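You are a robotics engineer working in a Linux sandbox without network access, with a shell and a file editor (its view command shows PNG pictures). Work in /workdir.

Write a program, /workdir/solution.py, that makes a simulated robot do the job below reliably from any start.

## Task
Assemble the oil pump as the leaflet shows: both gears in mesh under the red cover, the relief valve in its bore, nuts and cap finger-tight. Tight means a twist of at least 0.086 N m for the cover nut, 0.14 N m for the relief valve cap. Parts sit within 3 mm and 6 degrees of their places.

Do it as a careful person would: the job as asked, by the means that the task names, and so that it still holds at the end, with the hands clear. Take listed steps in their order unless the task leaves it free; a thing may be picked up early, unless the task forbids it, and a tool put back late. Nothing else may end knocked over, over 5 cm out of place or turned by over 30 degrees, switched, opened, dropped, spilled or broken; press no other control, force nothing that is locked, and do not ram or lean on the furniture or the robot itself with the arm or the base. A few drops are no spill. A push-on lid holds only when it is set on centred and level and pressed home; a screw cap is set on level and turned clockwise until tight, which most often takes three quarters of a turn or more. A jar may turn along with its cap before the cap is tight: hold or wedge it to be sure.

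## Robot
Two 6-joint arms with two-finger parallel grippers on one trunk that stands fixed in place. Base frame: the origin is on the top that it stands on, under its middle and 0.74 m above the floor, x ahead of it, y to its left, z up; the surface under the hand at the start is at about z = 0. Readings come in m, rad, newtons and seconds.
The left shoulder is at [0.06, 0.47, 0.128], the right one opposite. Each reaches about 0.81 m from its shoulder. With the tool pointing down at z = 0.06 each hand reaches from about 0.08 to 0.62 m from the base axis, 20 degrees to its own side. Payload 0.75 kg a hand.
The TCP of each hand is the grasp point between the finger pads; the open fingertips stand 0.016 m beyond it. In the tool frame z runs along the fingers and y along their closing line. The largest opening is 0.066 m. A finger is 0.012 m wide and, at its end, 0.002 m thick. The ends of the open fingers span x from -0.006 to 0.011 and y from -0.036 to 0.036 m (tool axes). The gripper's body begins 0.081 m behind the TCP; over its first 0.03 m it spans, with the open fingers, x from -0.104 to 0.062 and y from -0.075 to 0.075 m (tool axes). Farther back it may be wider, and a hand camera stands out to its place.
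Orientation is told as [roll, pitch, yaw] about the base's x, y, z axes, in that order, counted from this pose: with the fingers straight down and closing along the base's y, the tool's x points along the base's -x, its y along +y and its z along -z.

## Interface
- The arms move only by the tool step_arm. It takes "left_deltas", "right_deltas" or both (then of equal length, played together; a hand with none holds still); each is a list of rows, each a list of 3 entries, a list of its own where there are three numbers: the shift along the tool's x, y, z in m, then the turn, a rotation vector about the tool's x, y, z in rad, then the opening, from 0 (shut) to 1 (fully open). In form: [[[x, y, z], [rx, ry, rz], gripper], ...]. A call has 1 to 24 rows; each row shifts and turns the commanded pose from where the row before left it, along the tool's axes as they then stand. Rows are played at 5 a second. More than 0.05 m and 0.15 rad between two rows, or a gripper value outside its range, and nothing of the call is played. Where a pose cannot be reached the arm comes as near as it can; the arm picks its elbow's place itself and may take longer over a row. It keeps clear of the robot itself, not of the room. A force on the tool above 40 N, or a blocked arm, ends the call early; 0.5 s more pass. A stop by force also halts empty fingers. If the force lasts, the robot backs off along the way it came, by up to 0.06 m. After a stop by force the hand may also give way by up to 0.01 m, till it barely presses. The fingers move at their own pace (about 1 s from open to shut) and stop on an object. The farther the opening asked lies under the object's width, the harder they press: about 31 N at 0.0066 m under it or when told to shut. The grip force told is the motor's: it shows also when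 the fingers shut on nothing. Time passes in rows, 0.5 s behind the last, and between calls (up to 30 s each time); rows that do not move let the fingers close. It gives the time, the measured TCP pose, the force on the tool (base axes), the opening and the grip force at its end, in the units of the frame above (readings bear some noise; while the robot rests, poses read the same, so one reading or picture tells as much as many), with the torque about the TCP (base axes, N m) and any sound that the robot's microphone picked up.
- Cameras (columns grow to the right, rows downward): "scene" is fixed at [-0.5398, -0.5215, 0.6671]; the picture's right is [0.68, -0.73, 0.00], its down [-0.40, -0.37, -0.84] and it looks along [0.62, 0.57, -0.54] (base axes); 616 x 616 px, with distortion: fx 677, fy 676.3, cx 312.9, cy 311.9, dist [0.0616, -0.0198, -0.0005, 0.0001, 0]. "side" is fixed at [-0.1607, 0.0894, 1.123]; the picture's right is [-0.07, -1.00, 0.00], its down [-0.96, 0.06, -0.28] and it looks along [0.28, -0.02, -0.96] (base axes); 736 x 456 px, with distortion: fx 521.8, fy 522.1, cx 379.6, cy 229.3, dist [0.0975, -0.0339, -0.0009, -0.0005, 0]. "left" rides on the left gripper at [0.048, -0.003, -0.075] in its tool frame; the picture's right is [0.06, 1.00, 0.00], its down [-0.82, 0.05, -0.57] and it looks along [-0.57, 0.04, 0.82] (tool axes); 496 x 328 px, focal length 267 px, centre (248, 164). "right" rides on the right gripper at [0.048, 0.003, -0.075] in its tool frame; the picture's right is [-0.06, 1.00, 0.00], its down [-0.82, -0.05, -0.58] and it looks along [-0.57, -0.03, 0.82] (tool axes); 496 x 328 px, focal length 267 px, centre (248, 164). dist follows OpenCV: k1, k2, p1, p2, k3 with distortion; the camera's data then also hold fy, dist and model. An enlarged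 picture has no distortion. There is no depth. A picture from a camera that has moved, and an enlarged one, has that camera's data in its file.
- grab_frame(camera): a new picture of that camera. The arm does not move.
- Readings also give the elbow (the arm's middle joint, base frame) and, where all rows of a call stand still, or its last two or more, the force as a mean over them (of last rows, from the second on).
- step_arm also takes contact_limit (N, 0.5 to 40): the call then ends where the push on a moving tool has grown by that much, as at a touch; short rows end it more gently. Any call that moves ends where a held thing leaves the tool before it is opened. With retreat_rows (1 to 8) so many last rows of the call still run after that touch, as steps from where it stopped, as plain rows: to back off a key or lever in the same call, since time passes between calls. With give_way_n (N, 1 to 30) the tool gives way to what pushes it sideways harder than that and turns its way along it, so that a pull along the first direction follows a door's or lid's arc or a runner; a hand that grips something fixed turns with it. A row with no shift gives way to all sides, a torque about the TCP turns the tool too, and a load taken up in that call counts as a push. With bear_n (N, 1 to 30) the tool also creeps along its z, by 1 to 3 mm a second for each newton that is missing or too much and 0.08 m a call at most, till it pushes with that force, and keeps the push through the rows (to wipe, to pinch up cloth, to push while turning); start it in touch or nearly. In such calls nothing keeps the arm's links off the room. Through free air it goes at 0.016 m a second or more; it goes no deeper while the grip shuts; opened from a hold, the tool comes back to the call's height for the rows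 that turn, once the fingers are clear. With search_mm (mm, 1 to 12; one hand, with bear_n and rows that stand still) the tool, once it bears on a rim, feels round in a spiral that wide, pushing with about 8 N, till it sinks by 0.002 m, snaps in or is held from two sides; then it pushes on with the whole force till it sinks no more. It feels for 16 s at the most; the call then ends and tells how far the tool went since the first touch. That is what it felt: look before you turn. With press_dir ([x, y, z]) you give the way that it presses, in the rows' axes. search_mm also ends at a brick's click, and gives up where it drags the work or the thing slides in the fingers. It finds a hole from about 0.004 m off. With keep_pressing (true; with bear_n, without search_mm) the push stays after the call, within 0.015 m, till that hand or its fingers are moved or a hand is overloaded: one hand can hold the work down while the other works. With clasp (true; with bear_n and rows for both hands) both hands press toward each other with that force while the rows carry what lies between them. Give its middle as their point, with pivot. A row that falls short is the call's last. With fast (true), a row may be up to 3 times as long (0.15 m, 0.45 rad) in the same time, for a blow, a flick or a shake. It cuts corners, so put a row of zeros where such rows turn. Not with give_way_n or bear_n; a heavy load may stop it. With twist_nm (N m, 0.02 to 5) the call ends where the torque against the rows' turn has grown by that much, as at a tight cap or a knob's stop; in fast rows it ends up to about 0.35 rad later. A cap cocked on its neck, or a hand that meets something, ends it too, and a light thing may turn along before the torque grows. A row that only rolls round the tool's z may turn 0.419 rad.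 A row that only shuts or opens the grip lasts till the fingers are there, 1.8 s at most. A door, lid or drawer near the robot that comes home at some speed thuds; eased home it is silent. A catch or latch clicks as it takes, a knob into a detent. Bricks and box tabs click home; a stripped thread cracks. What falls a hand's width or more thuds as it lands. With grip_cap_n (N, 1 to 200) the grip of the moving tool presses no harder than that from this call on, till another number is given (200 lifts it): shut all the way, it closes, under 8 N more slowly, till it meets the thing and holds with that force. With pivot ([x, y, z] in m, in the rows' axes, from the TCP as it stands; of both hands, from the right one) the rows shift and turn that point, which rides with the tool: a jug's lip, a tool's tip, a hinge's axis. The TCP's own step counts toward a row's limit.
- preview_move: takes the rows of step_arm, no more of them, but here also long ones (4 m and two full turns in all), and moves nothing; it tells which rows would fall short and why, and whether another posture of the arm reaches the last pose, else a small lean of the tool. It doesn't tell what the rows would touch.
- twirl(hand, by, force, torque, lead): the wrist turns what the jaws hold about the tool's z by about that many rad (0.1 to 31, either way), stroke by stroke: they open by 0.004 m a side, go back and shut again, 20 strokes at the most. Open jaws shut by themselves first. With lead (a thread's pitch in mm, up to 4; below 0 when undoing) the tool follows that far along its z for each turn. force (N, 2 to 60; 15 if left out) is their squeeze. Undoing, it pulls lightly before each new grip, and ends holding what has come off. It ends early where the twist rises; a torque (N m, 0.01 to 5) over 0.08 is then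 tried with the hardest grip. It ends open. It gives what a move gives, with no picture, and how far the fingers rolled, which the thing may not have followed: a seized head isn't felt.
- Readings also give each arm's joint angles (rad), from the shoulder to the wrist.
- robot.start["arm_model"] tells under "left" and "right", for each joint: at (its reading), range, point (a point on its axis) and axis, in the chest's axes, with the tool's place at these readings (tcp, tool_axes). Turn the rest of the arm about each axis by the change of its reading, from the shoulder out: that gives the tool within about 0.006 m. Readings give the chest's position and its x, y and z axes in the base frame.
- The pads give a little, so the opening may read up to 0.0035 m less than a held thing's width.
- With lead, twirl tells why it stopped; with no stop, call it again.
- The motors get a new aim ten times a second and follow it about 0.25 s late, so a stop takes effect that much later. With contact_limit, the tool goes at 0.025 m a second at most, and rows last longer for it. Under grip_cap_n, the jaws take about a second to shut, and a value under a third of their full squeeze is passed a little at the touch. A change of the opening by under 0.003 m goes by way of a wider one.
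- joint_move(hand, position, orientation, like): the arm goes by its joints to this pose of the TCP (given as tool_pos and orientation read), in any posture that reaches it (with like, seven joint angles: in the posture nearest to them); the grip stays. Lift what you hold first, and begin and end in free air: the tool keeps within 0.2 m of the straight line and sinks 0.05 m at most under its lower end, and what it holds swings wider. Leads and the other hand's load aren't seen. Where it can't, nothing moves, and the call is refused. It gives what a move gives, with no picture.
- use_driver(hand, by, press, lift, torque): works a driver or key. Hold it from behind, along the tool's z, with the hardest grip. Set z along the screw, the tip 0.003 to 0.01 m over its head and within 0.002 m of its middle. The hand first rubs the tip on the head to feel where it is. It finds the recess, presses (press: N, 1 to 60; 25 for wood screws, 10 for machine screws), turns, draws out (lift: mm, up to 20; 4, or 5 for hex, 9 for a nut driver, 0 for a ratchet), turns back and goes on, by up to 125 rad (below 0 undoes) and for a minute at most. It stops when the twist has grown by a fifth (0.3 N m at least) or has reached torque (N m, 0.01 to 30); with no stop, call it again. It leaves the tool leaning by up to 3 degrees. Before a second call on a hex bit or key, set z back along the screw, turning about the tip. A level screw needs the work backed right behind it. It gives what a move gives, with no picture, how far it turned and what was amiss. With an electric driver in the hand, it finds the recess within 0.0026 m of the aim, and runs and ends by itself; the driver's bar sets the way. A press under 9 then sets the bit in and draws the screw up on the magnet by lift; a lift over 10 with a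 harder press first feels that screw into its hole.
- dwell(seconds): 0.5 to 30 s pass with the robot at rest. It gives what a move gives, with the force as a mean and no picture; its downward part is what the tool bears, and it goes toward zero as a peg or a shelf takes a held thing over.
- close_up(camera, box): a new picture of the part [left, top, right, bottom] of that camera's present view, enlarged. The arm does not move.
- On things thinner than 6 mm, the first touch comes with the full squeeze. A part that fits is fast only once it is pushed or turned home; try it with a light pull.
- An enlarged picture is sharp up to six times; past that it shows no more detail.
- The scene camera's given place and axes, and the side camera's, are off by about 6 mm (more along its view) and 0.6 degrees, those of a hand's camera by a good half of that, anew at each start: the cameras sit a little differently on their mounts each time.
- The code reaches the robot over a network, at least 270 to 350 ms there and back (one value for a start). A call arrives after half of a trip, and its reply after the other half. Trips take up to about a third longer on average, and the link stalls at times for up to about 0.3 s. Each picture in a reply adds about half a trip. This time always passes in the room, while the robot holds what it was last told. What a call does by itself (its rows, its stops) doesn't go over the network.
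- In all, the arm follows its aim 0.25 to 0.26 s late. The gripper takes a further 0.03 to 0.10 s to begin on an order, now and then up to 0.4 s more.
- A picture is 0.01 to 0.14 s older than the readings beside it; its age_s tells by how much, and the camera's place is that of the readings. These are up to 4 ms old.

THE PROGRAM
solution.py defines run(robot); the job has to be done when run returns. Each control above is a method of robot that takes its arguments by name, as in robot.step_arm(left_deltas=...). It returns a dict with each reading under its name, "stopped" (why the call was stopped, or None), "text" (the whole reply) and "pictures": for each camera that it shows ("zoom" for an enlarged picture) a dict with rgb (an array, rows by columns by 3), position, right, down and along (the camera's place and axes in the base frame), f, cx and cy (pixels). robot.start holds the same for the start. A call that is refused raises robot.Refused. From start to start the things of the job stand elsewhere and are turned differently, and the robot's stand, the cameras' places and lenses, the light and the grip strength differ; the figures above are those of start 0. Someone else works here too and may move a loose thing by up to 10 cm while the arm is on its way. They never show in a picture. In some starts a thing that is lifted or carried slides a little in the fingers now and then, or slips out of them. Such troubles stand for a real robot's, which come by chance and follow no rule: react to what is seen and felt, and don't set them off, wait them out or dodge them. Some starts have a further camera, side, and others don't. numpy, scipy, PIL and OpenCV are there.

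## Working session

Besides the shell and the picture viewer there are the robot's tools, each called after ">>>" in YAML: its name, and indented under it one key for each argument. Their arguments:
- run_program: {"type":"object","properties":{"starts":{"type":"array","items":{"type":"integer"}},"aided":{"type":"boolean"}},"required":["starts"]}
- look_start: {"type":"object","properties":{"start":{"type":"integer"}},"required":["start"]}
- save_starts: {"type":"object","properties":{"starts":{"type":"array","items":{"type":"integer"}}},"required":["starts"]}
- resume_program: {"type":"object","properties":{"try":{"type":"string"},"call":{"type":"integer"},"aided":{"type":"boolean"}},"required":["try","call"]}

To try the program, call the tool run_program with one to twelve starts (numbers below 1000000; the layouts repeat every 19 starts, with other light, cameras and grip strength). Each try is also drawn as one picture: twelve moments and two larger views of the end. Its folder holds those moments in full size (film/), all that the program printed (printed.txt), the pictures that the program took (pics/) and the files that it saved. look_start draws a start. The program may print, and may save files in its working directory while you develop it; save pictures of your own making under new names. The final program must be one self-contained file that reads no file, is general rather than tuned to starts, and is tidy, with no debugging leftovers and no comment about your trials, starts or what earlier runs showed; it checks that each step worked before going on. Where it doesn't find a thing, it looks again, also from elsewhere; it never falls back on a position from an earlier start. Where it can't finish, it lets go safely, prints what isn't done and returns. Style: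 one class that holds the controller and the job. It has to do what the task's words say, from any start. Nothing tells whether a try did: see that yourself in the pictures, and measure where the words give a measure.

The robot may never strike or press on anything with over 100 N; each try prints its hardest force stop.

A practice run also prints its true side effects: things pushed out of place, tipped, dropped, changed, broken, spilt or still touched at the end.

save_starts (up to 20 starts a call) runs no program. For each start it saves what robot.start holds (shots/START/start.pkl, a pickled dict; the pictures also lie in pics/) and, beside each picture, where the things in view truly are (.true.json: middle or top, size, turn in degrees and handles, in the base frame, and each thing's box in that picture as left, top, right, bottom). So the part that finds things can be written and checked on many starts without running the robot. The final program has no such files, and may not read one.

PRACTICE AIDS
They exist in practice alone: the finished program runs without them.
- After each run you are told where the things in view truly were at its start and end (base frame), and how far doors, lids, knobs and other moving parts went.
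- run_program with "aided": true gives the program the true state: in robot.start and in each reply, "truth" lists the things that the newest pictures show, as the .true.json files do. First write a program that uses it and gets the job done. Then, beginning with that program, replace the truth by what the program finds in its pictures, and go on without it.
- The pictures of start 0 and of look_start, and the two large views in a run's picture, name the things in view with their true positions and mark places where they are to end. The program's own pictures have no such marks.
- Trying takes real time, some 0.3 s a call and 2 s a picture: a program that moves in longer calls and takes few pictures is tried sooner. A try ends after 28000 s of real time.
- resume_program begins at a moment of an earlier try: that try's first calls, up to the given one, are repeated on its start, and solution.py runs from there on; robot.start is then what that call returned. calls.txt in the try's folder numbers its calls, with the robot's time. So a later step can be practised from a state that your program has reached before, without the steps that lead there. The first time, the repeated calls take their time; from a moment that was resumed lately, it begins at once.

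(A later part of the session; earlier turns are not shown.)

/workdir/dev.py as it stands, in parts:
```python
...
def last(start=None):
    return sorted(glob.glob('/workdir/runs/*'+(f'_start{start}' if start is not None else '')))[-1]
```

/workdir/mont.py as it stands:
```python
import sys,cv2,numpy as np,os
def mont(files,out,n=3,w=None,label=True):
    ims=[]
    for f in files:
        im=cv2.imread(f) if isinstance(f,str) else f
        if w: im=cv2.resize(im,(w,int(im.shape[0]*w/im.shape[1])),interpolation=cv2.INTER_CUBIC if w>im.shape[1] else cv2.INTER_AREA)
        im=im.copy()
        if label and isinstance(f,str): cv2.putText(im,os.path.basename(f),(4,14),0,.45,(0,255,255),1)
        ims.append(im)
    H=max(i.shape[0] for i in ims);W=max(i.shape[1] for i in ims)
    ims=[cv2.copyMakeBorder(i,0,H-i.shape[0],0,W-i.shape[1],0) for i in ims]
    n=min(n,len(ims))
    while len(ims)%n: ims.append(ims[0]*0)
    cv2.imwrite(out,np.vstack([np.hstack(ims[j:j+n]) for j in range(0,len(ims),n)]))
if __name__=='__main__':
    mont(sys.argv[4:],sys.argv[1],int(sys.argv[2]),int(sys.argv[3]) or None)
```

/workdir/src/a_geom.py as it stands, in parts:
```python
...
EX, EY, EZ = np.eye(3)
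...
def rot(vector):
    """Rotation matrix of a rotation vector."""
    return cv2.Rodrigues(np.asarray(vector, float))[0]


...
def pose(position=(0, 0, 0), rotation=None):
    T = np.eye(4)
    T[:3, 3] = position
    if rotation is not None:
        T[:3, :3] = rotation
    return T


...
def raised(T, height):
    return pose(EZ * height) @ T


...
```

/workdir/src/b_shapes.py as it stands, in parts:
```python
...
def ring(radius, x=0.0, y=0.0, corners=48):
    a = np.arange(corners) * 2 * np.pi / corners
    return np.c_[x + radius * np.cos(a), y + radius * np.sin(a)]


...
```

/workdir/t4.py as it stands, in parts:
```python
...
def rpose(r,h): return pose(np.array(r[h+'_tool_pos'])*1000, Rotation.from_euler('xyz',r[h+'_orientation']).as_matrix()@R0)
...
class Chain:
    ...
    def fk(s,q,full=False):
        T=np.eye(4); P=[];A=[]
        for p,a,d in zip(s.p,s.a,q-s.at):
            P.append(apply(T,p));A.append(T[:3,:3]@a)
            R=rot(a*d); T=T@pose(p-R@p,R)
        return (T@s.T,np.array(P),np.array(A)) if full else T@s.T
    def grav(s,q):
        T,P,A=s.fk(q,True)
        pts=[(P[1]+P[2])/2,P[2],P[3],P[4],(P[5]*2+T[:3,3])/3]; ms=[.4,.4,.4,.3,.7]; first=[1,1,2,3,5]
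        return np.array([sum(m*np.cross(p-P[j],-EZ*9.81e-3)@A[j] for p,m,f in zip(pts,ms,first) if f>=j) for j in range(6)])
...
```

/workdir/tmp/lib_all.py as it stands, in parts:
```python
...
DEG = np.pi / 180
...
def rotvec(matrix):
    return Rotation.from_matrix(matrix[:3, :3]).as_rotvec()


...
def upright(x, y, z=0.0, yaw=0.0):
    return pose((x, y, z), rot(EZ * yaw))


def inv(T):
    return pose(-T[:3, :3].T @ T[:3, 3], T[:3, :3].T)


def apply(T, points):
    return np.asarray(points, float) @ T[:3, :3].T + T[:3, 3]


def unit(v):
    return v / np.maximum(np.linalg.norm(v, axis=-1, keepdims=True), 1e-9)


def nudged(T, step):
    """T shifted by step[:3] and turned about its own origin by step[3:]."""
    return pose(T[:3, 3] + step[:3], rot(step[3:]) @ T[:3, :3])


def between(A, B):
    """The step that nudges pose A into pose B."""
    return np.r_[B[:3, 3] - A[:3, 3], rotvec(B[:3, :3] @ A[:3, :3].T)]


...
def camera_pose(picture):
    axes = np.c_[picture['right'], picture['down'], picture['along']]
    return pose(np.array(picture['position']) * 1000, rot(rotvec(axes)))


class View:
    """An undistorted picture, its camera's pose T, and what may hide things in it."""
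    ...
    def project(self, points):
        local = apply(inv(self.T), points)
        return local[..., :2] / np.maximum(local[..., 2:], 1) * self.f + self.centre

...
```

View /workdir/tmp/a.jpg

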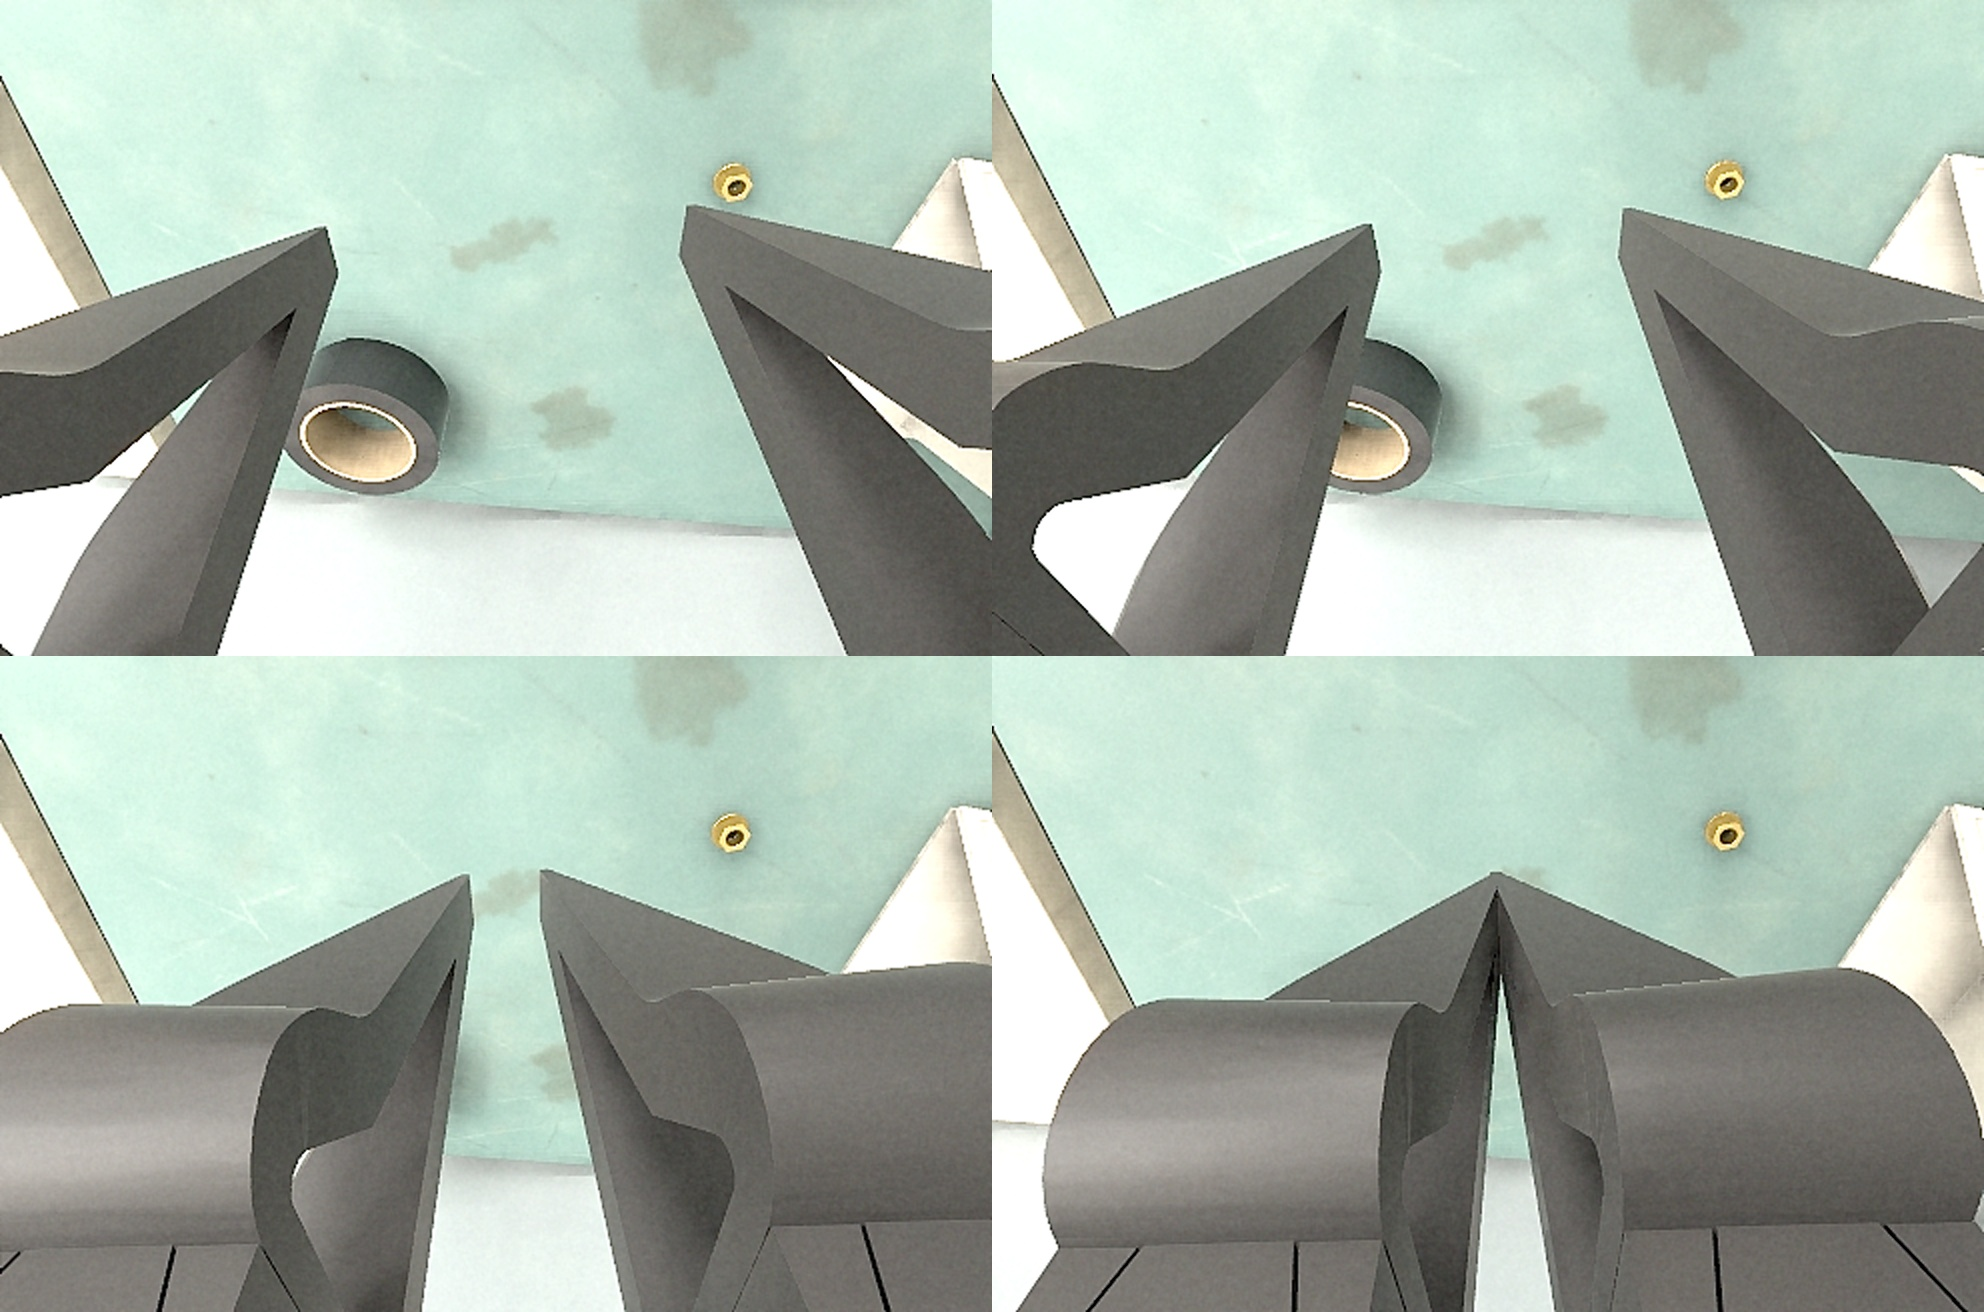

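```bash
cd /workdir; cat > t5.py <<'EOF'
from t4 import *
am,log=pickle.load(open('runs/005_start0/hand.pkl','rb'))
for h in('left','right'):
    Ms=[inv(rpose(e['r'],h))@camera_pose(e['pics'][1]) for e in log if e['h']==h]; M=nudged(Ms[0],np.mean([between(Ms[0],m) for m in Ms],0)); print(h,M[:3,3],rotvec(M)*57.2958)
M=nudged(M,np.r_[-.68,-2.36,-2.0,0,.15/57.3,0])
v=View(log[-1]['pics'][0],M)
G=[(65.9,0,0),(46,992,0),(13,0,656)]
pts=dict(A=[(326,227),(687,206),(1371,224),(1624,208),(470,874),(541,869)],B=[(338,273),(680,258),(1381,270),(1619,259),(473,921),(541,918)],C=[(297,307),(724,285),(1348,305),(1655,288),(456,958),(560,952)],D=[(85,372),(950,328),(1190,366),(1828,333),(362,1016),(648,1000)],E=[(95,482),(960,447),(1187,477),(1836,450),(378,1125),(652,1114)])
for k,p in pts.items():
    def res(x): return np.ravel([v.project(np.array([x[0],s*(G[i//2][0]/2+x[1]),x[2]]))-((np.array(q)-G[i//2][1:]+.5)/2-.5) for i,(q,s) in enumerate(zip(p,[-1,1]*3))])
    r=least_squares(res,np.zeros(3)); print(k,r.x,r.fun.std())
G.append((0,992,656))
for k,p,P0 in(('sil',[(0,337),(991,270),(992,362),(1983,298),(192,1005),(830,973),(1266,999),(1736,976)],(6,2,16)),('far',[(218,655),(847,655),(1288,655),(1756,655),(425,1311),(622,1311)],(-6,0,16))):
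    def res(x):
        o=[]
        for i,(q,s) in enumerate(zip(p,[-1,1]*4)):
            a,b=(v.project(np.array([c[0],s*(G[i//2][0]/2+c[1]),c[2]])) for c in(P0,(x[0],x[1],-24)))
            q=(np.array(q)-G[i//2][1:]+.5)/2-.5; d=unit(b-a); o.append((q-a)@(d[1],-d[0]))
        return o
    r=least_squares(res,np.array(P0[:2],float)); print(k,r.x,r.fun.std())
EOF
python3 t5.py
```

```text
left [ 47.68  -2.72 -74.37] [-28.07 -26.46  83.65]
right [ 48.35   2.83 -74.02] [-26.85 -28.53  90.24]
A [ 8.59 -0.01 15.32] 0.46060156225919346
B [-1.44  0.02 15.43] 0.6304251382807476
C [ 1.7   2.02 -1.62] 0.7052645908461412
D [ 17.91   6.48 -37.14] 1.6537279840910668
E [ 10.3    5.81 -43.87] 0.8139391256061456
sil [17.   15.57] 0.6536300587969085
far [-16.98   3.62] 0.4808890289381985
```

```bash
cd /workdir; sed -i 's/(6,2,16)/(8.6,1.2,15.4)/; s/(-6,0,16)/(-1.44,0,15.4)/' t5.py; python3 t5.py | tail -2; cat > t6.py <<'EOF'
from t4 import *
for f in sorted(set(x[0] for x in fits)):
  am,log=pickle.load(open(f,'rb'))
  for h in('right','left'):
    ch=Chain(am[h],np.array([0,0,.128])); rows=[];prev=None
    for e in log:
        if e['h']!=h or e['t'] is None: continue
        q=np.array(e['r'][h+'_joint angles'])[J]
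        qc=least_squares(lambda q:between(ch.fk(q),e['cmd'])*[1,1,1,500,500,500],q).x
        if prev is not None and prev[0] is e['t']: rows.append((qc-q,q-prev[1],ch.grav(q)))
        prev=e['t'],q
    E,D,G=map(np.array,zip(*rows)); print(f,h,len(E))
    for j in range(6):
        ok=abs(D[:,j])>.02; A=np.c_[np.sign(D[ok,j]),G[ok,j] if j in(1,2,3,4) else np.ones(ok.sum())]
        x=np.linalg.lstsq(A,E[ok,j]*1000,rcond=None)[0]; print('  j',j,ok.sum(),'fric,grav (mrad)',x,'res %.1f'%(E[ok,j]*1000-A@x).std(),'G %.2f..%.2f'%(G[:,j].min(),G[:,j].max()))
EOF
python3 t6.py
```

```text
sil [17.32 16.  ] 0.9707617639440539
far [-15.32   3.6 ] 0.492585118018523
runs/005_start0/hand.pkl right 30
  j 0 25 fric,grav (mrad) [2.2  4.25] res 7.6 G 0.00..0.00
  j 1 22 fric,grav (mrad) [13.99 -2.38] res 3.3 G 2.29..7.19
  j 2 23 fric,grav (mrad) [ 5.1  -1.46] res 2.9 G 3.11..3.78
  j 3 28 fric,grav (mrad) [ 4.58 43.5 ] res 6.7 G -0.29..0.28
  j 4 26 fric,grav (mrad) [ 2.56 -1.15] res 3.6 G -0.21..0.19
  j 5 29 fric,grav (mrad) [2.79 0.36] res 5.6 G -0.00..0.00
runs/005_start0/hand.pkl left 27
  j 0 21 fric,grav (mrad) [ 4.65 10.37] res 13.2 G 0.00..0.00
  j 1 24 fric,grav (mrad) [15.74 -1.84] res 13.6 G 2.30..8.78
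  j 2 25 fric,grav (mrad) [11.71 -5.95] res 21.6 G 3.15..3.82
  j 3 25 fric,grav (mrad) [ -3.18 -77.65] res 7.4 G -0.28..0.08
  j 4 27 fric,grav (mrad) [   0.5  -104.15] res 12.3 G -0.18..0.15
  j 5 27 fric,grav (mrad) [ 8.65 23.55] res 18.5 G -0.00..0.00
runs/005_start2/hand.pkl right 18
  j 0 14 fric,grav (mrad) [-1.87  1.26] res 13.7 G 0.00..0.00
  j 1 10 fric,grav (mrad) [12.62  0.26] res 6.0 G 2.13..6.30
  j 2 11 fric,grav (mrad) [ 4.69 -1.71] res 5.4 G 3.08..3.42
  j 3 13 fric,grav (mrad) [  4.64 126.11] res 12.5 G -0.09..0.10
  j 4 10 fric,grav (mrad) [  1.  -33.2] res 7.9 G -0.14..0.12
  j 5 18 fric,grav (mrad) [ -48.86 -116.93] res 230.3 G -0.00..0.00
runs/005_start2/hand.pkl left 21
  j 0 17 fric,grav (mrad) [  4.2  -44.81] res 21.5 G 0.00..0.00
  j 1 18 fric,grav (mrad) [11.51 -0.73] res 41.8 G 2.12..8.45
  j 2 20 fric,grav (mrad) [11.9  -2.61] res 39.3 G 3.05..3.97
  j 3 19 fric,grav (mrad) [ 16.64 194.36] res 27.6 G -0.39..0.09
  j 4 20 fric,grav (mrad) [ 14.79 105.2 ] res 36.9 G -0.28..0.31
  j 5 21 fric,grav (mrad) [11.23 49.47] res 20.7 G -0.00..0.00
```

```bash
cd /workdir; cat > exp2.py <<'EOF'
import pickle
R0=np.diag([-1.,1,-1]); J=[0,1,3,4,5,6]
def rpose(r,h): return pose(np.array(r[h+'_tool_pos'])*1000, Rotation.from_euler('xyz',r[h+'_orientation']).as_matrix()@R0)
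class A:
    def __init__(s,robot,h):
        m=robot.start['arm_model'][h]; chest=np.array([0,0,.128]); s.h=h; s.robot=robot
        s.at=np.array(m['at'])[J]; s.p=(np.array(m['point'])[J]+chest)*1000; s.a=unit(np.array(m['axis'])[J])
        s.T=pose((np.array(m['tcp'])+chest)*1000,rot(rotvec(np.array(m['tool_axes']).T))); s.qc=s.at.copy(); s.log=[]
    def fk(s,q):
        T=np.eye(4)
        for p,a,d in zip(s.p,s.a,q-s.at):
            R=rot(a*d); T=T@pose(p-R@p,R)
        return T@s.T
    def ik(s,T): return least_squares(lambda q:between(s.fk(q),T)*[1,1,1,300,300,300],s.qc).x
    def read(s,r,tag):
        qr=np.array(r[s.h+'_joint angles'])[J]; T=rpose(r,s.h)
        s.q=least_squares(lambda q:np.r_[between(s.fk(q),T)/[.12,.12,.12,.0007,.0007,.0007],(q-qr)/.0006],qr).x
        s.log.append((tag,r['time_s'],s.qc.copy(),s.q.copy(),r[s.h+'_ft_force'],r[s.h+'_torque'],r['stopped']))
    def play(s,qs,tag,**kw):
        rows=[]
        for q in qs:
            D=inv(s.fk(s.qc))@s.fk(q); s.qc=np.array(q); rows.append([list(D[:3,3]/1000),list(rotvec(D)),1])
        r=s.robot.step_arm(**{s.h+'_deltas':rows},**kw); s.read(r,tag); return r
    def go(s,T,tag,n=20,**kw):
        q=s.ik(T); return s.play(np.linspace(s.qc,q,n+1)[1:],tag,**kw)
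def run(robot):
    out={}
    for h,sy in(('right',-1),('left',1)):
        a=A(robot,h)
        T=pose((200,sy*30,150),rot(EZ*-sy*1.2)@R0)
        a.go(T,'go')
        for i in range(3): a.play([a.qc],'wait')
        for rep in range(2):
          for sg in(1,-1):
            for i in range(14 if rep==0 else 3): a.play([a.qc+sg*np.array([1.5,3,2,3,2,3])*(1e-3 if rep==0 else 1e-2)],'step%d'%rep)
            a.play([a.qc],'wait')
        a.read(robot.dwell(seconds=3),'dwell')
        a.play([a.qc],'wait')
        T=a.fk(a.qc)
        r=robot.joint_move(hand=h,position=list(T[:3,3]/1000),orientation=list(Rotation.from_matrix(T[:3,:3]@R0).as_euler('xyz'))); a.read(r,'jm')
        a.play([a.qc],'wait')
        for sg in(1,-1):
            for i in range(3): a.play([a.qc+sg*np.array([1.5,3,2,3,2,3])*1e-2],'step2')
        a.go(pose((350,sy*330,60),R0),'go')
        r=a.go(pose((350,sy*330,0),R0),'touch',contact_limit=5); print(r['stopped'])
        a.play([a.qc],'wait')
        a.go(pose((350,sy*330,100),R0),'go')
        a.go(pose((350,sy*450,220),R0),'go')
        out[h]=a.log
    pickle.dump(out,open('hy.pkl','wb'))
EOF
cat src/a_geom.py exp2.py > solution.py
```

```text
(no output)
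```

>>> run_program:
  starts: [0]
  aided: true

```text
start 0: the program ran to its end; ended at 163 s after 114 calls; force stops 0; side effects: none; picture: runs/006_start0/film.png
truly, at the start (base frame, m): oil pump body middle [0.149, -0.045, 0.039], turned 102.0 degrees; drive gear middle [0.022, 0.153, 0.035], turned -53.0 degrees; idler gear middle [0.085, 0.231, 0.025], turned 46.0 degrees; pump cover middle [0.136, 0.121, 0.013], turned -46.0 degrees; relief plunger middle [0.048, -0.053, 0.018], turned 72.0 degrees; relief spring middle [0.148, -0.169, 0.014], turned 110.0 degrees; cover nut middle [0.16, -0.221, 0.006], turned 169.0 degrees; cover nut middle [0.317, -0.23, 0.006], turned -13.0 degrees; relief valve cap middle [0.047, -0.245, 0.017], turned 1.0 degrees; duct tape middle [0.5, -0.45, 0.024], turned -78.0 degrees; leaflet middle [0.423, 0.072, 0.133], turned -98.0 degrees
truly, at the end (base frame, m): oil pump body middle [0.149, -0.045, 0.039], turned 102.0 degrees; drive gear middle [0.022, 0.153, 0.035], turned -53.0 degrees; idler gear middle [0.085, 0.231, 0.025], turned 46.0 degrees; pump cover middle [0.136, 0.121, 0.013], turned -46.0 degrees; relief plunger middle [0.048, -0.053, 0.018], turned 72.0 degrees; relief spring middle [0.148, -0.169, 0.014], turned 110.0 degrees; cover nut middle [0.16, -0.221, 0.006], turned 169.0 degrees; cover nut middle [0.317, -0.23, 0.006], turned -13.0 degrees; relief valve cap middle [0.047, -0.245, 0.017], turned 1.0 degrees; duct tape middle [0.5, -0.45, 0.024], turned -78.0 degrees; leaflet middle [0.446, 0.064, 0.133], turned -95.0 degrees
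stopped in row 16 (right hand): the force on the tool changed by as much as was asked; the commanded pose now lies on the row's line, as far along as the tool got
stopped in row 17 (left hand): the force on the tool changed by as much as was asked; the commanded pose now lies on the row's line, as far along as the tool got
```

```bash
cd /workdir; python3 - <<'EOF'
from dev import *
np.set_printoptions(precision=1)
o=pickle.load(open(last()+'/hy.pkl','rb'))
for h in o:
    p=None
    for i,(tag,t,qc,q,F,M,st) in enumerate(o[h]):
        if p is not None and (h=='right' or tag!='step0' ): print(tag,t,'lead',' '.join('%5.1f'%x for x in (qc-q)*1000),' moved',' '.join('%4.1f'%x for x in (q-p)*1000))
        p=q
EOF
```

```text
wait 6.0 lead  -0.3   3.6 -14.6   9.9  -5.7  -7.8  moved  1.0  1.0 -1.8 -0.4 -0.7 -0.4
wait 7.1 lead  -0.4   3.4 -14.1   9.9  -5.5  -7.8  moved  0.1  0.2 -0.5  0.1 -0.2  0.1
wait 8.1 lead  -0.4   2.7 -12.9   9.9  -5.5  -7.8  moved -0.0  0.7 -1.2 -0.0 -0.0 -0.0
step0 9.2 lead  -1.3   0.0 -10.5  11.7  -0.4  -5.4  moved  2.4  5.6 -0.4  1.2 -3.1  0.5
step0 10.3 lead  -1.1  -0.3  -7.0  12.5   1.5  -2.0  moved  1.3  3.3 -1.5  2.2  0.2 -0.4
step0 11.3 lead   0.1  -0.8  -4.2   8.7   2.1   0.9  moved  0.3  3.5 -0.8  6.9  1.4  0.2
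step0 12.3 lead   1.5   0.1  -2.3  11.8  -0.8  -4.8  moved  0.2  2.2  0.0 -0.2  4.9  8.6
step0 13.4 lead  -0.2   1.4  -0.5  14.6   0.9  -3.7  moved  3.2  1.7  0.2  0.2  0.3  1.9
step0 14.4 lead  -0.1   1.7  -0.6  11.5   2.8  -1.7  moved  1.4  2.6  2.1  6.1  0.1  1.0
step0 15.4 lead  -0.2   0.8   1.5  14.3   4.1   1.0  moved  1.6  4.0 -0.1  0.2  0.7  0.2
step0 16.5 lead   0.1  -2.2   3.5  13.9  -0.1  -2.9  moved  1.2  6.0  0.0  3.4  6.2  6.9
step0 17.6 lead  -2.0  -0.3   1.7  16.6   1.7  -4.1  moved  3.6  1.1  3.8  0.3  0.2  4.2
step0 18.7 lead  -0.2  -0.4   3.6  13.5   2.6  -0.7  moved -0.2  3.0  0.1  6.1  1.1 -0.4
step0 19.8 lead  -0.3  -4.8   5.0  13.6  -0.8   1.7  moved  1.6  7.5  0.6  2.9  5.4  0.5
step0 20.9 lead   0.9  -2.3   2.1  10.0   1.0   1.9  moved  0.3  0.4  4.9  6.6  0.2  2.8
step0 22.2 lead   0.6   0.7   2.1  13.0   3.0   0.4  moved  1.8  0.0  2.1  0.0 -0.0  4.5
step0 23.3 lead   2.3  -3.0   4.6  12.3  -2.3   0.8  moved -0.2  6.7 -0.5  3.7  7.4  2.6
wait 24.3 lead   2.2  -3.1   4.3  12.3  -2.3   0.7  moved  0.1  0.2  0.3  0.0 -0.1  0.0
step0 25.3 lead  -0.2  -6.4   2.2   8.5  -4.4  -2.2  moved  0.8  0.2  0.1  0.7  0.2 -0.1
step0 26.4 lead  -1.2 -10.1   0.4   5.2  -6.6  -5.0  moved -0.5  0.7 -0.2  0.3  0.1 -0.2
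step0 27.4 lead  -1.7 -13.0  -1.8   6.6  -6.5  -8.5  moved -1.0 -0.1  0.2 -4.3 -2.1  0.5
step0 28.4 lead  -2.9 -16.5  -3.5   8.7  -7.6  -5.8  moved -0.3  0.6 -0.2 -5.2 -0.9 -5.8
step0 29.4 lead  -2.5 -18.6  -6.1   6.9  -3.8  -6.9  moved -1.8 -1.0  0.6 -1.1 -5.8 -1.9
step0 30.4 lead  -2.3 -21.1  -7.7   4.8  -5.3 -10.0  moved -1.7 -0.5 -0.4 -0.9 -0.5  0.2
step0 31.6 lead  -3.5 -24.0  -7.1   8.3  -6.4  -6.2  moved -0.3 -0.1 -2.7 -6.6 -0.9 -6.8
step0 32.8 lead  -4.8 -27.1  -6.1   9.7  -8.4  -8.4  moved -0.2  0.1 -3.0 -4.4 -0.0 -0.7
step0 33.8 lead  -2.3 -30.0  -6.7   6.0  -6.4  -8.8  moved -4.0 -0.1 -1.4  0.7 -4.0 -2.6
step0 34.9 lead  -3.4 -31.8  -6.6  12.3  -6.4  -6.5  moved -0.4 -1.2 -2.1 -9.3 -2.0 -5.3
step0 35.9 lead  -2.8 -35.5  -3.5   9.1  -6.5  -9.1  moved -2.1  0.6 -5.1  0.2 -1.8 -0.5
step0 37.1 lead  -3.4 -37.4  -4.8   8.2  -6.9  -3.8  moved -0.9 -1.1 -0.7 -2.2 -1.7 -8.3
step0 38.1 lead  -2.8 -39.6  -6.7   6.0  -6.7  -4.8  moved -2.1 -0.8 -0.1 -0.8 -2.2 -2.0
step0 39.2 lead  -2.9 -40.3  -5.9  10.2  -6.3  -7.6  moved -1.4 -2.3 -2.7 -7.2 -2.4 -0.2
wait 40.2 lead  -3.1 -38.6  -4.2  10.2  -6.5  -7.7  moved  0.2 -1.7 -1.7 -0.0  0.2  0.1
step1 41.2 lead   5.0  -8.4   5.0  13.0   3.4   5.0  moved  7.0 -0.2 10.8 27.2 10.1 17.4
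step1 42.3 lead   5.5   1.3   4.5  14.7   7.8   4.8  moved 14.4 20.3 20.6 28.3 15.6 30.2
step1 43.4 lead   5.3   0.9   5.4  14.3   5.6   3.7  moved 15.3 30.4 19.0 30.4 22.2 31.1
wait 44.6 lead   5.0   0.3   4.0  14.1   5.7   3.6  moved  0.3  0.5  1.4  0.2 -0.1  0.1
step1 45.6 lead  -3.4 -29.6 -13.0  10.1  -6.3  -8.7  moved -6.6 -0.1 -3.0 -25.9 -8.0 -17.7
step1 46.8 lead  -0.2 -39.5  -8.8   6.8  -5.0  -4.1  moved -18.2 -20.1 -24.2 -26.8 -21.3 -34.6
step1 47.8 lead  -2.1 -40.1 -12.0   8.5  -5.8  -6.4  moved -13.0 -29.3 -16.8 -31.7 -19.1 -27.7
wait 48.9 lead  -1.5 -38.9 -10.7  10.3  -3.8  -6.3  moved -0.7 -1.2 -1.2 -1.8 -2.0 -0.2
dwell 52.8 lead  -1.1 -36.7  -8.0  10.5  -2.1  -6.1  moved -0.4 -2.2 -2.7 -0.1 -1.8 -0.1
wait 53.8 lead  -1.0 -36.4  -7.5  10.5  -2.2  -6.1  moved -0.1 -0.3 -0.6 -0.0  0.1 -0.0
jm 54.9 lead  -0.4 -35.3  -8.0  -1.3   0.0  -4.1  moved -0.6 -1.0  0.5 11.8 -2.2 -2.0
wait 55.9 lead  -0.4 -34.8  -7.9  -1.7   0.0  -4.1  moved  0.0 -0.5 -0.1  0.4 -0.0 -0.0
step2 56.9 lead   1.2  -5.1   3.7   2.4   4.4  -0.0  moved 13.4  0.3  8.4 25.9 15.6 26.0
step2 58.1 lead   4.2  -4.7   4.5   0.5   4.3   4.7  moved 12.0 29.6 19.3 31.9 20.1 25.3
step2 59.1 lead   0.4  -9.2  10.7   1.3   2.4   1.7  moved 18.8 34.5 13.7 29.2 22.0 33.0
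step2 60.1 lead  -5.9 -39.3  -9.4  -4.9  -6.6  -7.7  moved -8.6  0.1  0.1 -23.8 -11.0 -20.7
step2 61.1 lead  -5.8 -42.6 -17.7  -3.0  -0.3  -4.3  moved -15.1 -26.8 -11.6 -31.9 -26.3 -33.4
step2 62.2 lead  -9.1 -42.7 -16.6   0.3  -2.4  -8.0  moved -11.7 -29.8 -21.2 -33.3 -17.9 -26.3
go 67.0 lead  -2.7 -33.4   6.3   0.5  -4.5   1.9  moved -819.5 -337.9 768.6  0.2 -461.0 376.8
touch 71.1 lead   0.2  43.1  23.5  -4.5 -65.2   3.4  moved -3.0 57.9 54.5  5.1 -145.3 -1.6
wait 72.1 lead   0.1  43.0  23.9  -4.0 -78.3   2.0  moved  0.2  0.1 -0.4 -0.5 13.1  1.4
go 77.0 lead   1.6  -2.5  37.5  -2.9 -74.5   1.4  moved -1.5 -156.7 -154.8 -1.2 339.6  0.8
go 81.8 lead  -5.0 -31.9  68.3  -4.2 -74.8  -5.0  moved -374.2 -169.4 -232.6  0.9 400.9 -374.2
wait 87.6 lead   1.2   3.3 -17.0  14.0   0.7  -0.7  moved  2.0  0.5 -0.5 -1.3 -1.3  1.7
wait 88.6 lead   1.1   2.8 -16.2  13.9   0.7  -0.8  moved  0.1  0.4 -0.8  0.1 -0.1  0.1
wait 89.6 lead   0.9   2.4 -15.1  14.0   0.9  -0.5  moved  0.2  0.5 -1.2 -0.1 -0.2 -0.3
wait 105.7 lead   1.5  -2.1   3.2  19.4   4.8  -1.3  moved  0.2  0.1  1.0  0.2  0.2  0.1
wait 121.3 lead  -3.0 -40.1   1.4  11.7  -9.1  -4.5  moved -0.2 -0.7 -0.6  0.1 -0.3 -1.2
step1 122.4 lead   2.4  -9.4  12.5  16.3  -1.6   2.6  moved  9.6 -0.7  9.0 25.4 12.5 22.9
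step1 123.4 lead   6.1  -1.4   9.2  14.8  -0.3  -0.0  moved 11.3 22.1 23.3 31.5 18.8 32.6
step1 124.5 lead   2.4  -3.2  12.5  18.5   0.2  -1.9  moved 18.7 31.8 16.6 26.2 19.5 31.9
wait 125.5 lead   1.4  -3.8  10.7  18.9   0.2  -2.9  moved  1.1  0.6  1.8 -0.4 -0.0  1.0
step1 126.5 lead  -3.0 -34.1  -2.8   9.0  -9.5  -9.4  moved -10.6  0.3 -6.5 -20.1 -10.3 -23.6
step1 127.6 lead  -1.5 -40.3  -4.8  11.3 -11.6  -8.9  moved -16.5 -23.8 -18.0 -32.3 -17.9 -30.4
step1 128.7 lead  -4.9 -40.3   0.1  13.7 -12.2  -9.7  moved -11.6 -30.0 -24.9 -32.4 -19.4 -29.3
wait 129.7 lead  -5.0 -37.7   0.1  15.6  -8.9  -7.4  moved  0.1 -2.6 -0.0 -1.8 -3.2 -2.3
dwell 133.5 lead  -4.4 -35.0  -0.4  15.4  -7.1  -7.6  moved -0.6 -2.6  0.5  0.2 -1.9  0.2
wait 134.6 lead  -4.4 -35.1   0.6  15.4  -7.3  -7.6  moved  0.0  0.0 -1.0 -0.0  0.2  0.0
jm 135.6 lead  -4.2 -34.6   0.1   7.2  -3.8  -7.9  moved -0.3 -0.4  0.5  8.2 -3.5  0.3
wait 136.8 lead  -3.8 -33.6  -2.1   5.6  -1.8  -6.6  moved -0.4 -1.0  2.2  1.7 -2.0 -1.4
step2 137.8 lead   5.5  -3.5  -5.3   5.7   9.0   4.8  moved  5.7 -0.1 23.2 29.9  9.1 18.6
step2 138.8 lead   1.2   0.6  -4.9   6.7   4.9   2.5  moved 19.3 25.9 19.6 29.0 24.2 32.4
step2 139.8 lead   2.3  -2.4  -0.1   6.5   3.0   4.6  moved 14.0 33.0 15.2 30.2 21.9 27.9
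step2 140.8 lead  -2.0 -34.2 -14.8  -4.3  -6.9  -1.4  moved -10.8  1.8 -5.3 -19.2 -10.1 -24.0
step2 141.8 lead  -2.9 -39.2 -18.6   0.0  -3.2  -7.4  moved -14.1 -25.1 -16.2 -34.3 -23.6 -24.0
step2 142.9 lead   1.7 -39.7 -19.6  -5.3  -0.3  -1.6  moved -19.6 -29.5 -18.9 -24.6 -23.0 -35.8
go 147.8 lead  -6.3 -31.6   7.2   2.8 -10.6   1.6  moved -805.0 -336.5 764.6 -7.8 -452.7 383.5
touch 151.9 lead  -0.7  38.1  19.9   1.8 -67.5   5.4  moved -5.7 64.7 59.0  1.1 -149.2 -4.0
wait 152.9 lead  -0.2  38.2  20.0   0.2 -69.1   5.2  moved -0.5 -0.1 -0.1  1.6  1.6  0.2
go 157.7 lead  -0.9  -3.5  32.8  -0.3 -64.3   4.1  moved  0.7 -160.6 -154.1  0.3 338.6  1.3
go 162.5 lead  -4.8 -30.2  62.4  -0.2 -65.1  -3.4  moved -376.9 -172.0 -231.5 -0.4 401.5 -373.2
```

```bash
cd /workdir; python3 - <<'EOF'
s=open('exp2.py').read()
s=s[:s.index('def run')]+'''
import time
def run(robot):
    a=A(robot,'right'); t0=time.time()
    T=pose((180,-30,150),rot(EZ*1.3)@R0)
    a.go(T,'go'); q0=a.ik(T); q1=a.ik(raised(T,-25)); z=np.array([3,19,7,3,4.5,5])*1e-3
    for tag,n,tail in(('n1',1,0),('n6',6,0),('n20',20,0),('n6t6',6,6),('ease',-8,0),('dith',4,-1)):
        for i in range(7):
            a.play([(q0+q1)/2,q0],'up')
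            w=np.linspace(0,1,abs(n)+1)[1:]
            if n<0: w=1-(1-w)**3
            qs=[q0+(q1-q0)*k for k in w]+[q1]*max(tail,0)
            if tail<0: qs+=[q1+z*k*(-1)**i for i,k in enumerate(np.linspace(1.5,.3,12))]+[q1]
            a.play(qs,tag)
    print(time.time()-t0)
    for tag in ('n1','n6','n20','n6t6','ease','dith'):
        L=[l for l in a.log if l[0]==tag]
        E=np.array([between(a.fk(l[2]),a.fk(l[3]))*[1,1,1,57,57,57] for l in L]); Q=np.array([l[2]-l[3] for l in L])*1000
        print(tag,E.mean(0).round(1),E.std(0).round(2),Q.mean(0).round(1),Q.std(0).round(1))
    print([round(between(a.fk(l[2]),a.fk(l[3]))[0].item(),1) for l in a.log])
'''
open('solution.py','w').write(open('src/a_geom.py').read()+s)
EOF
```

```text
(no output)
```

>>> run_program:
  starts: [0]
  aided: true

```text
start 0: the program ran to its end; ended at 182 s after 85 calls; force stops 0; side effects: none; picture: runs/007_start0/film.png
truly, at the start (base frame, m): oil pump body middle [0.149, -0.045, 0.039], turned 102.0 degrees; drive gear middle [0.022, 0.153, 0.035], turned -53.0 degrees; idler gear middle [0.085, 0.231, 0.025], turned 46.0 degrees; pump cover middle [0.136, 0.121, 0.013], turned -46.0 degrees; relief plunger middle [0.048, -0.053, 0.018], turned 72.0 degrees; relief spring middle [0.148, -0.169, 0.014], turned 110.0 degrees; cover nut middle [0.16, -0.221, 0.006], turned 169.0 degrees; cover nut middle [0.317, -0.23, 0.006], turned -13.0 degrees; relief valve cap middle [0.047, -0.245, 0.017], turned 1.0 degrees; duct tape middle [0.5, -0.45, 0.024], turned -78.0 degrees; leaflet middle [0.423, 0.072, 0.133], turned -98.0 degrees
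truly, at the end (base frame, m): oil pump body middle [0.149, -0.045, 0.039], turned 102.0 degrees; drive gear middle [0.022, 0.153, 0.035], turned -53.0 degrees; idler gear middle [0.085, 0.231, 0.025], turned 46.0 degrees; pump cover middle [0.136, 0.121, 0.013], turned -46.0 degrees; relief plunger middle [0.048, -0.053, 0.018], turned 72.0 degrees; relief spring middle [0.148, -0.169, 0.014], turned 110.0 degrees; cover nut middle [0.16, -0.221, 0.006], turned 169.0 degrees; cover nut middle [0.317, -0.23, 0.006], turned -13.0 degrees; relief valve cap middle [0.047, -0.245, 0.017], turned 1.0 degrees; leaflet middle [0.423, 0.072, 0.133], turned -98.0 degrees
147.9430022239685
n1 [ 0.8  0.3  1.8 -0.3 -0.6  0. ] [0.35 0.57 1.11 0.1  0.03 0.02] [-3.6 -1.9  9.  11.9 -9.5 -5.9] [0.7 1.2 3.8 0.3 2.3 0.5]
n6 [ 1.3 -0.3 -0.5 -0.4 -0.5 -0.1] [0.23 0.42 0.87 0.09 0.03 0.03] [-1.7 -3.7  3.9 10.6 -4.9 -4.9] [0.5 0.6 2.4 0.3 1.2 0.1]
n20 [ 1.2 -0.  -0.8 -0.4 -0.5 -0. ] [0.23 0.53 0.93 0.11 0.03 0.02] [-1.9 -4.9  4.7 10.4 -4.8 -4.8] [0.3 0.5 3.  0.1 1.4 0.1]
n6t6 [ 0.9 -0.3 -2.3 -0.6 -0.5 -0. ] [0.38 0.5  0.66 0.08 0.03 0.06] [-2.3 -6.3  2.1 10.4 -3.1 -4.8] [0.9 0.5 2.8 0.2 1.7 0.2]
ease [ 1.  -0.7 -3.1 -0.6 -0.4 -0. ] [0.1  0.26 0.57 0.06 0.02 0.01] [-2.  -6.9  0.2 10.3 -2.  -4.8] [0.2 0.4 1.9 0.2 1.6 0.1]
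dith [ 0.8 -2.6 -8.8 -1.4 -0.2  0.1] [0.69 0.84 0.96 0.19 0.08 0.06] [ -1.3 -14.   -8.3  10.7   0.3  -1.4] [1.4 1.  3.5 1.  2.7 2. ]
[-0.3, -0.2, 0.6, -0.2, 0.4, -0.2, 0.6, 0.2, 0.5, 0.3, 1.0, 0.7, 1.3, 0.6, 1.2, 0.5, 1.2, 0.6, 0.8, 0.3, 1.6, 0.8, 1.5, 0.7, 1.4, 0.8, 1.3, 0.3, 1.2, 0.8, 1.4, 0.7, 1.6, 0.6, 1.0, 0.6, 0.9, 0.6, 1.4, 0.6, 0.9, 0.4, 1.1, 0.7, 1.1, 0.8, 0.8, -0.0, 0.9, -0.2, 0.5, -0.2, 0.3, -0.3, 1.4, 0.6, 1.3, 0.8, 1.1, 0.5, 1.1, 0.8, 1.0, 0.6, 0.9, 0.3, 0.8, 0.5, 0.9, 0.5, 0.9, 0.3, 1.5, 0.2, -0.3, -0.1, 1.1, 0.9, 0.6, 0.4, 0.9, 1.0, 1.9, 1.2, 0.3]
```

```bash
cd /workdir; cat >> dev.py <<'EOF'
def undist(p):
    if 'dist' not in p: return p
    K=np.array([[p['f'],0,p['cx']-.5],[0,p['fy'],p['cy']-.5],[0,0,1]]); K2=K.copy(); K2[1,1]=p['f']
    q=dict(p); q['rgb']=cv2.undistort(p['rgb'],K,p['dist'],None,K2); return q
EOF
python3 - <<'EOF'
from dev import *
ims=[]
for i,cam in((1,'scene'),(0,'scene'),(4,'scene'),(1,'side'),(4,'side'),(12,'scene')):
    s=pickle.load(open(f'shots/{i}/start.pkl','rb')); p=undist(s['pictures'][cam]); v=View(p,camera_pose(p))
    th=json.load(open(f'shots/{i}/pics/000_{cam}.true.json'))['things']
    im=cv2.resize(p['rgb'][:,:,::-1],None,fx=1,fy=1).copy()
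    def pl(P,c): cv2.polylines(im,[(v.project(np.array(P,float))*16).astype('i4')],False,c,1,cv2.LINE_AA,4)
    for t in th:
        if t['name']=='leaflet':
            T=upright(*np.array(t['centre'][:2])*1000,0,t['yaw']*DEG)
            pl(apply(T,[(-210,-96,3),(210,-96,3),(210,43,265),(-210,43,265),(-210,-96,3)]),(0,0,255))
            pl(apply(T,[(-210,-96,0),(210,-96,0),(210,96,0),(-210,96,0),(-210,-96,0)]),(255,0,0))
    for y in(600,700): pl([(-100,y,0),(600,y,0),(600,y,400)],(0,255,255))
    pl([(600,700,0),(600,-600,0)],(0,255,255))
    pl(np.c_[ring(48),np.zeros(48)],(0,255,0)); pl([(0,0,0),(0,0,70),(-200,0,570)],(0,255,0))
    for y in(470,-470): pl(np.c_[ring(100,60,y),np.zeros(48)],(0,255,0))
    ims.append(im[:,:660])
mont(ims,'tmp/a.jpg',3)
EOF
```

```text
(no output)
```

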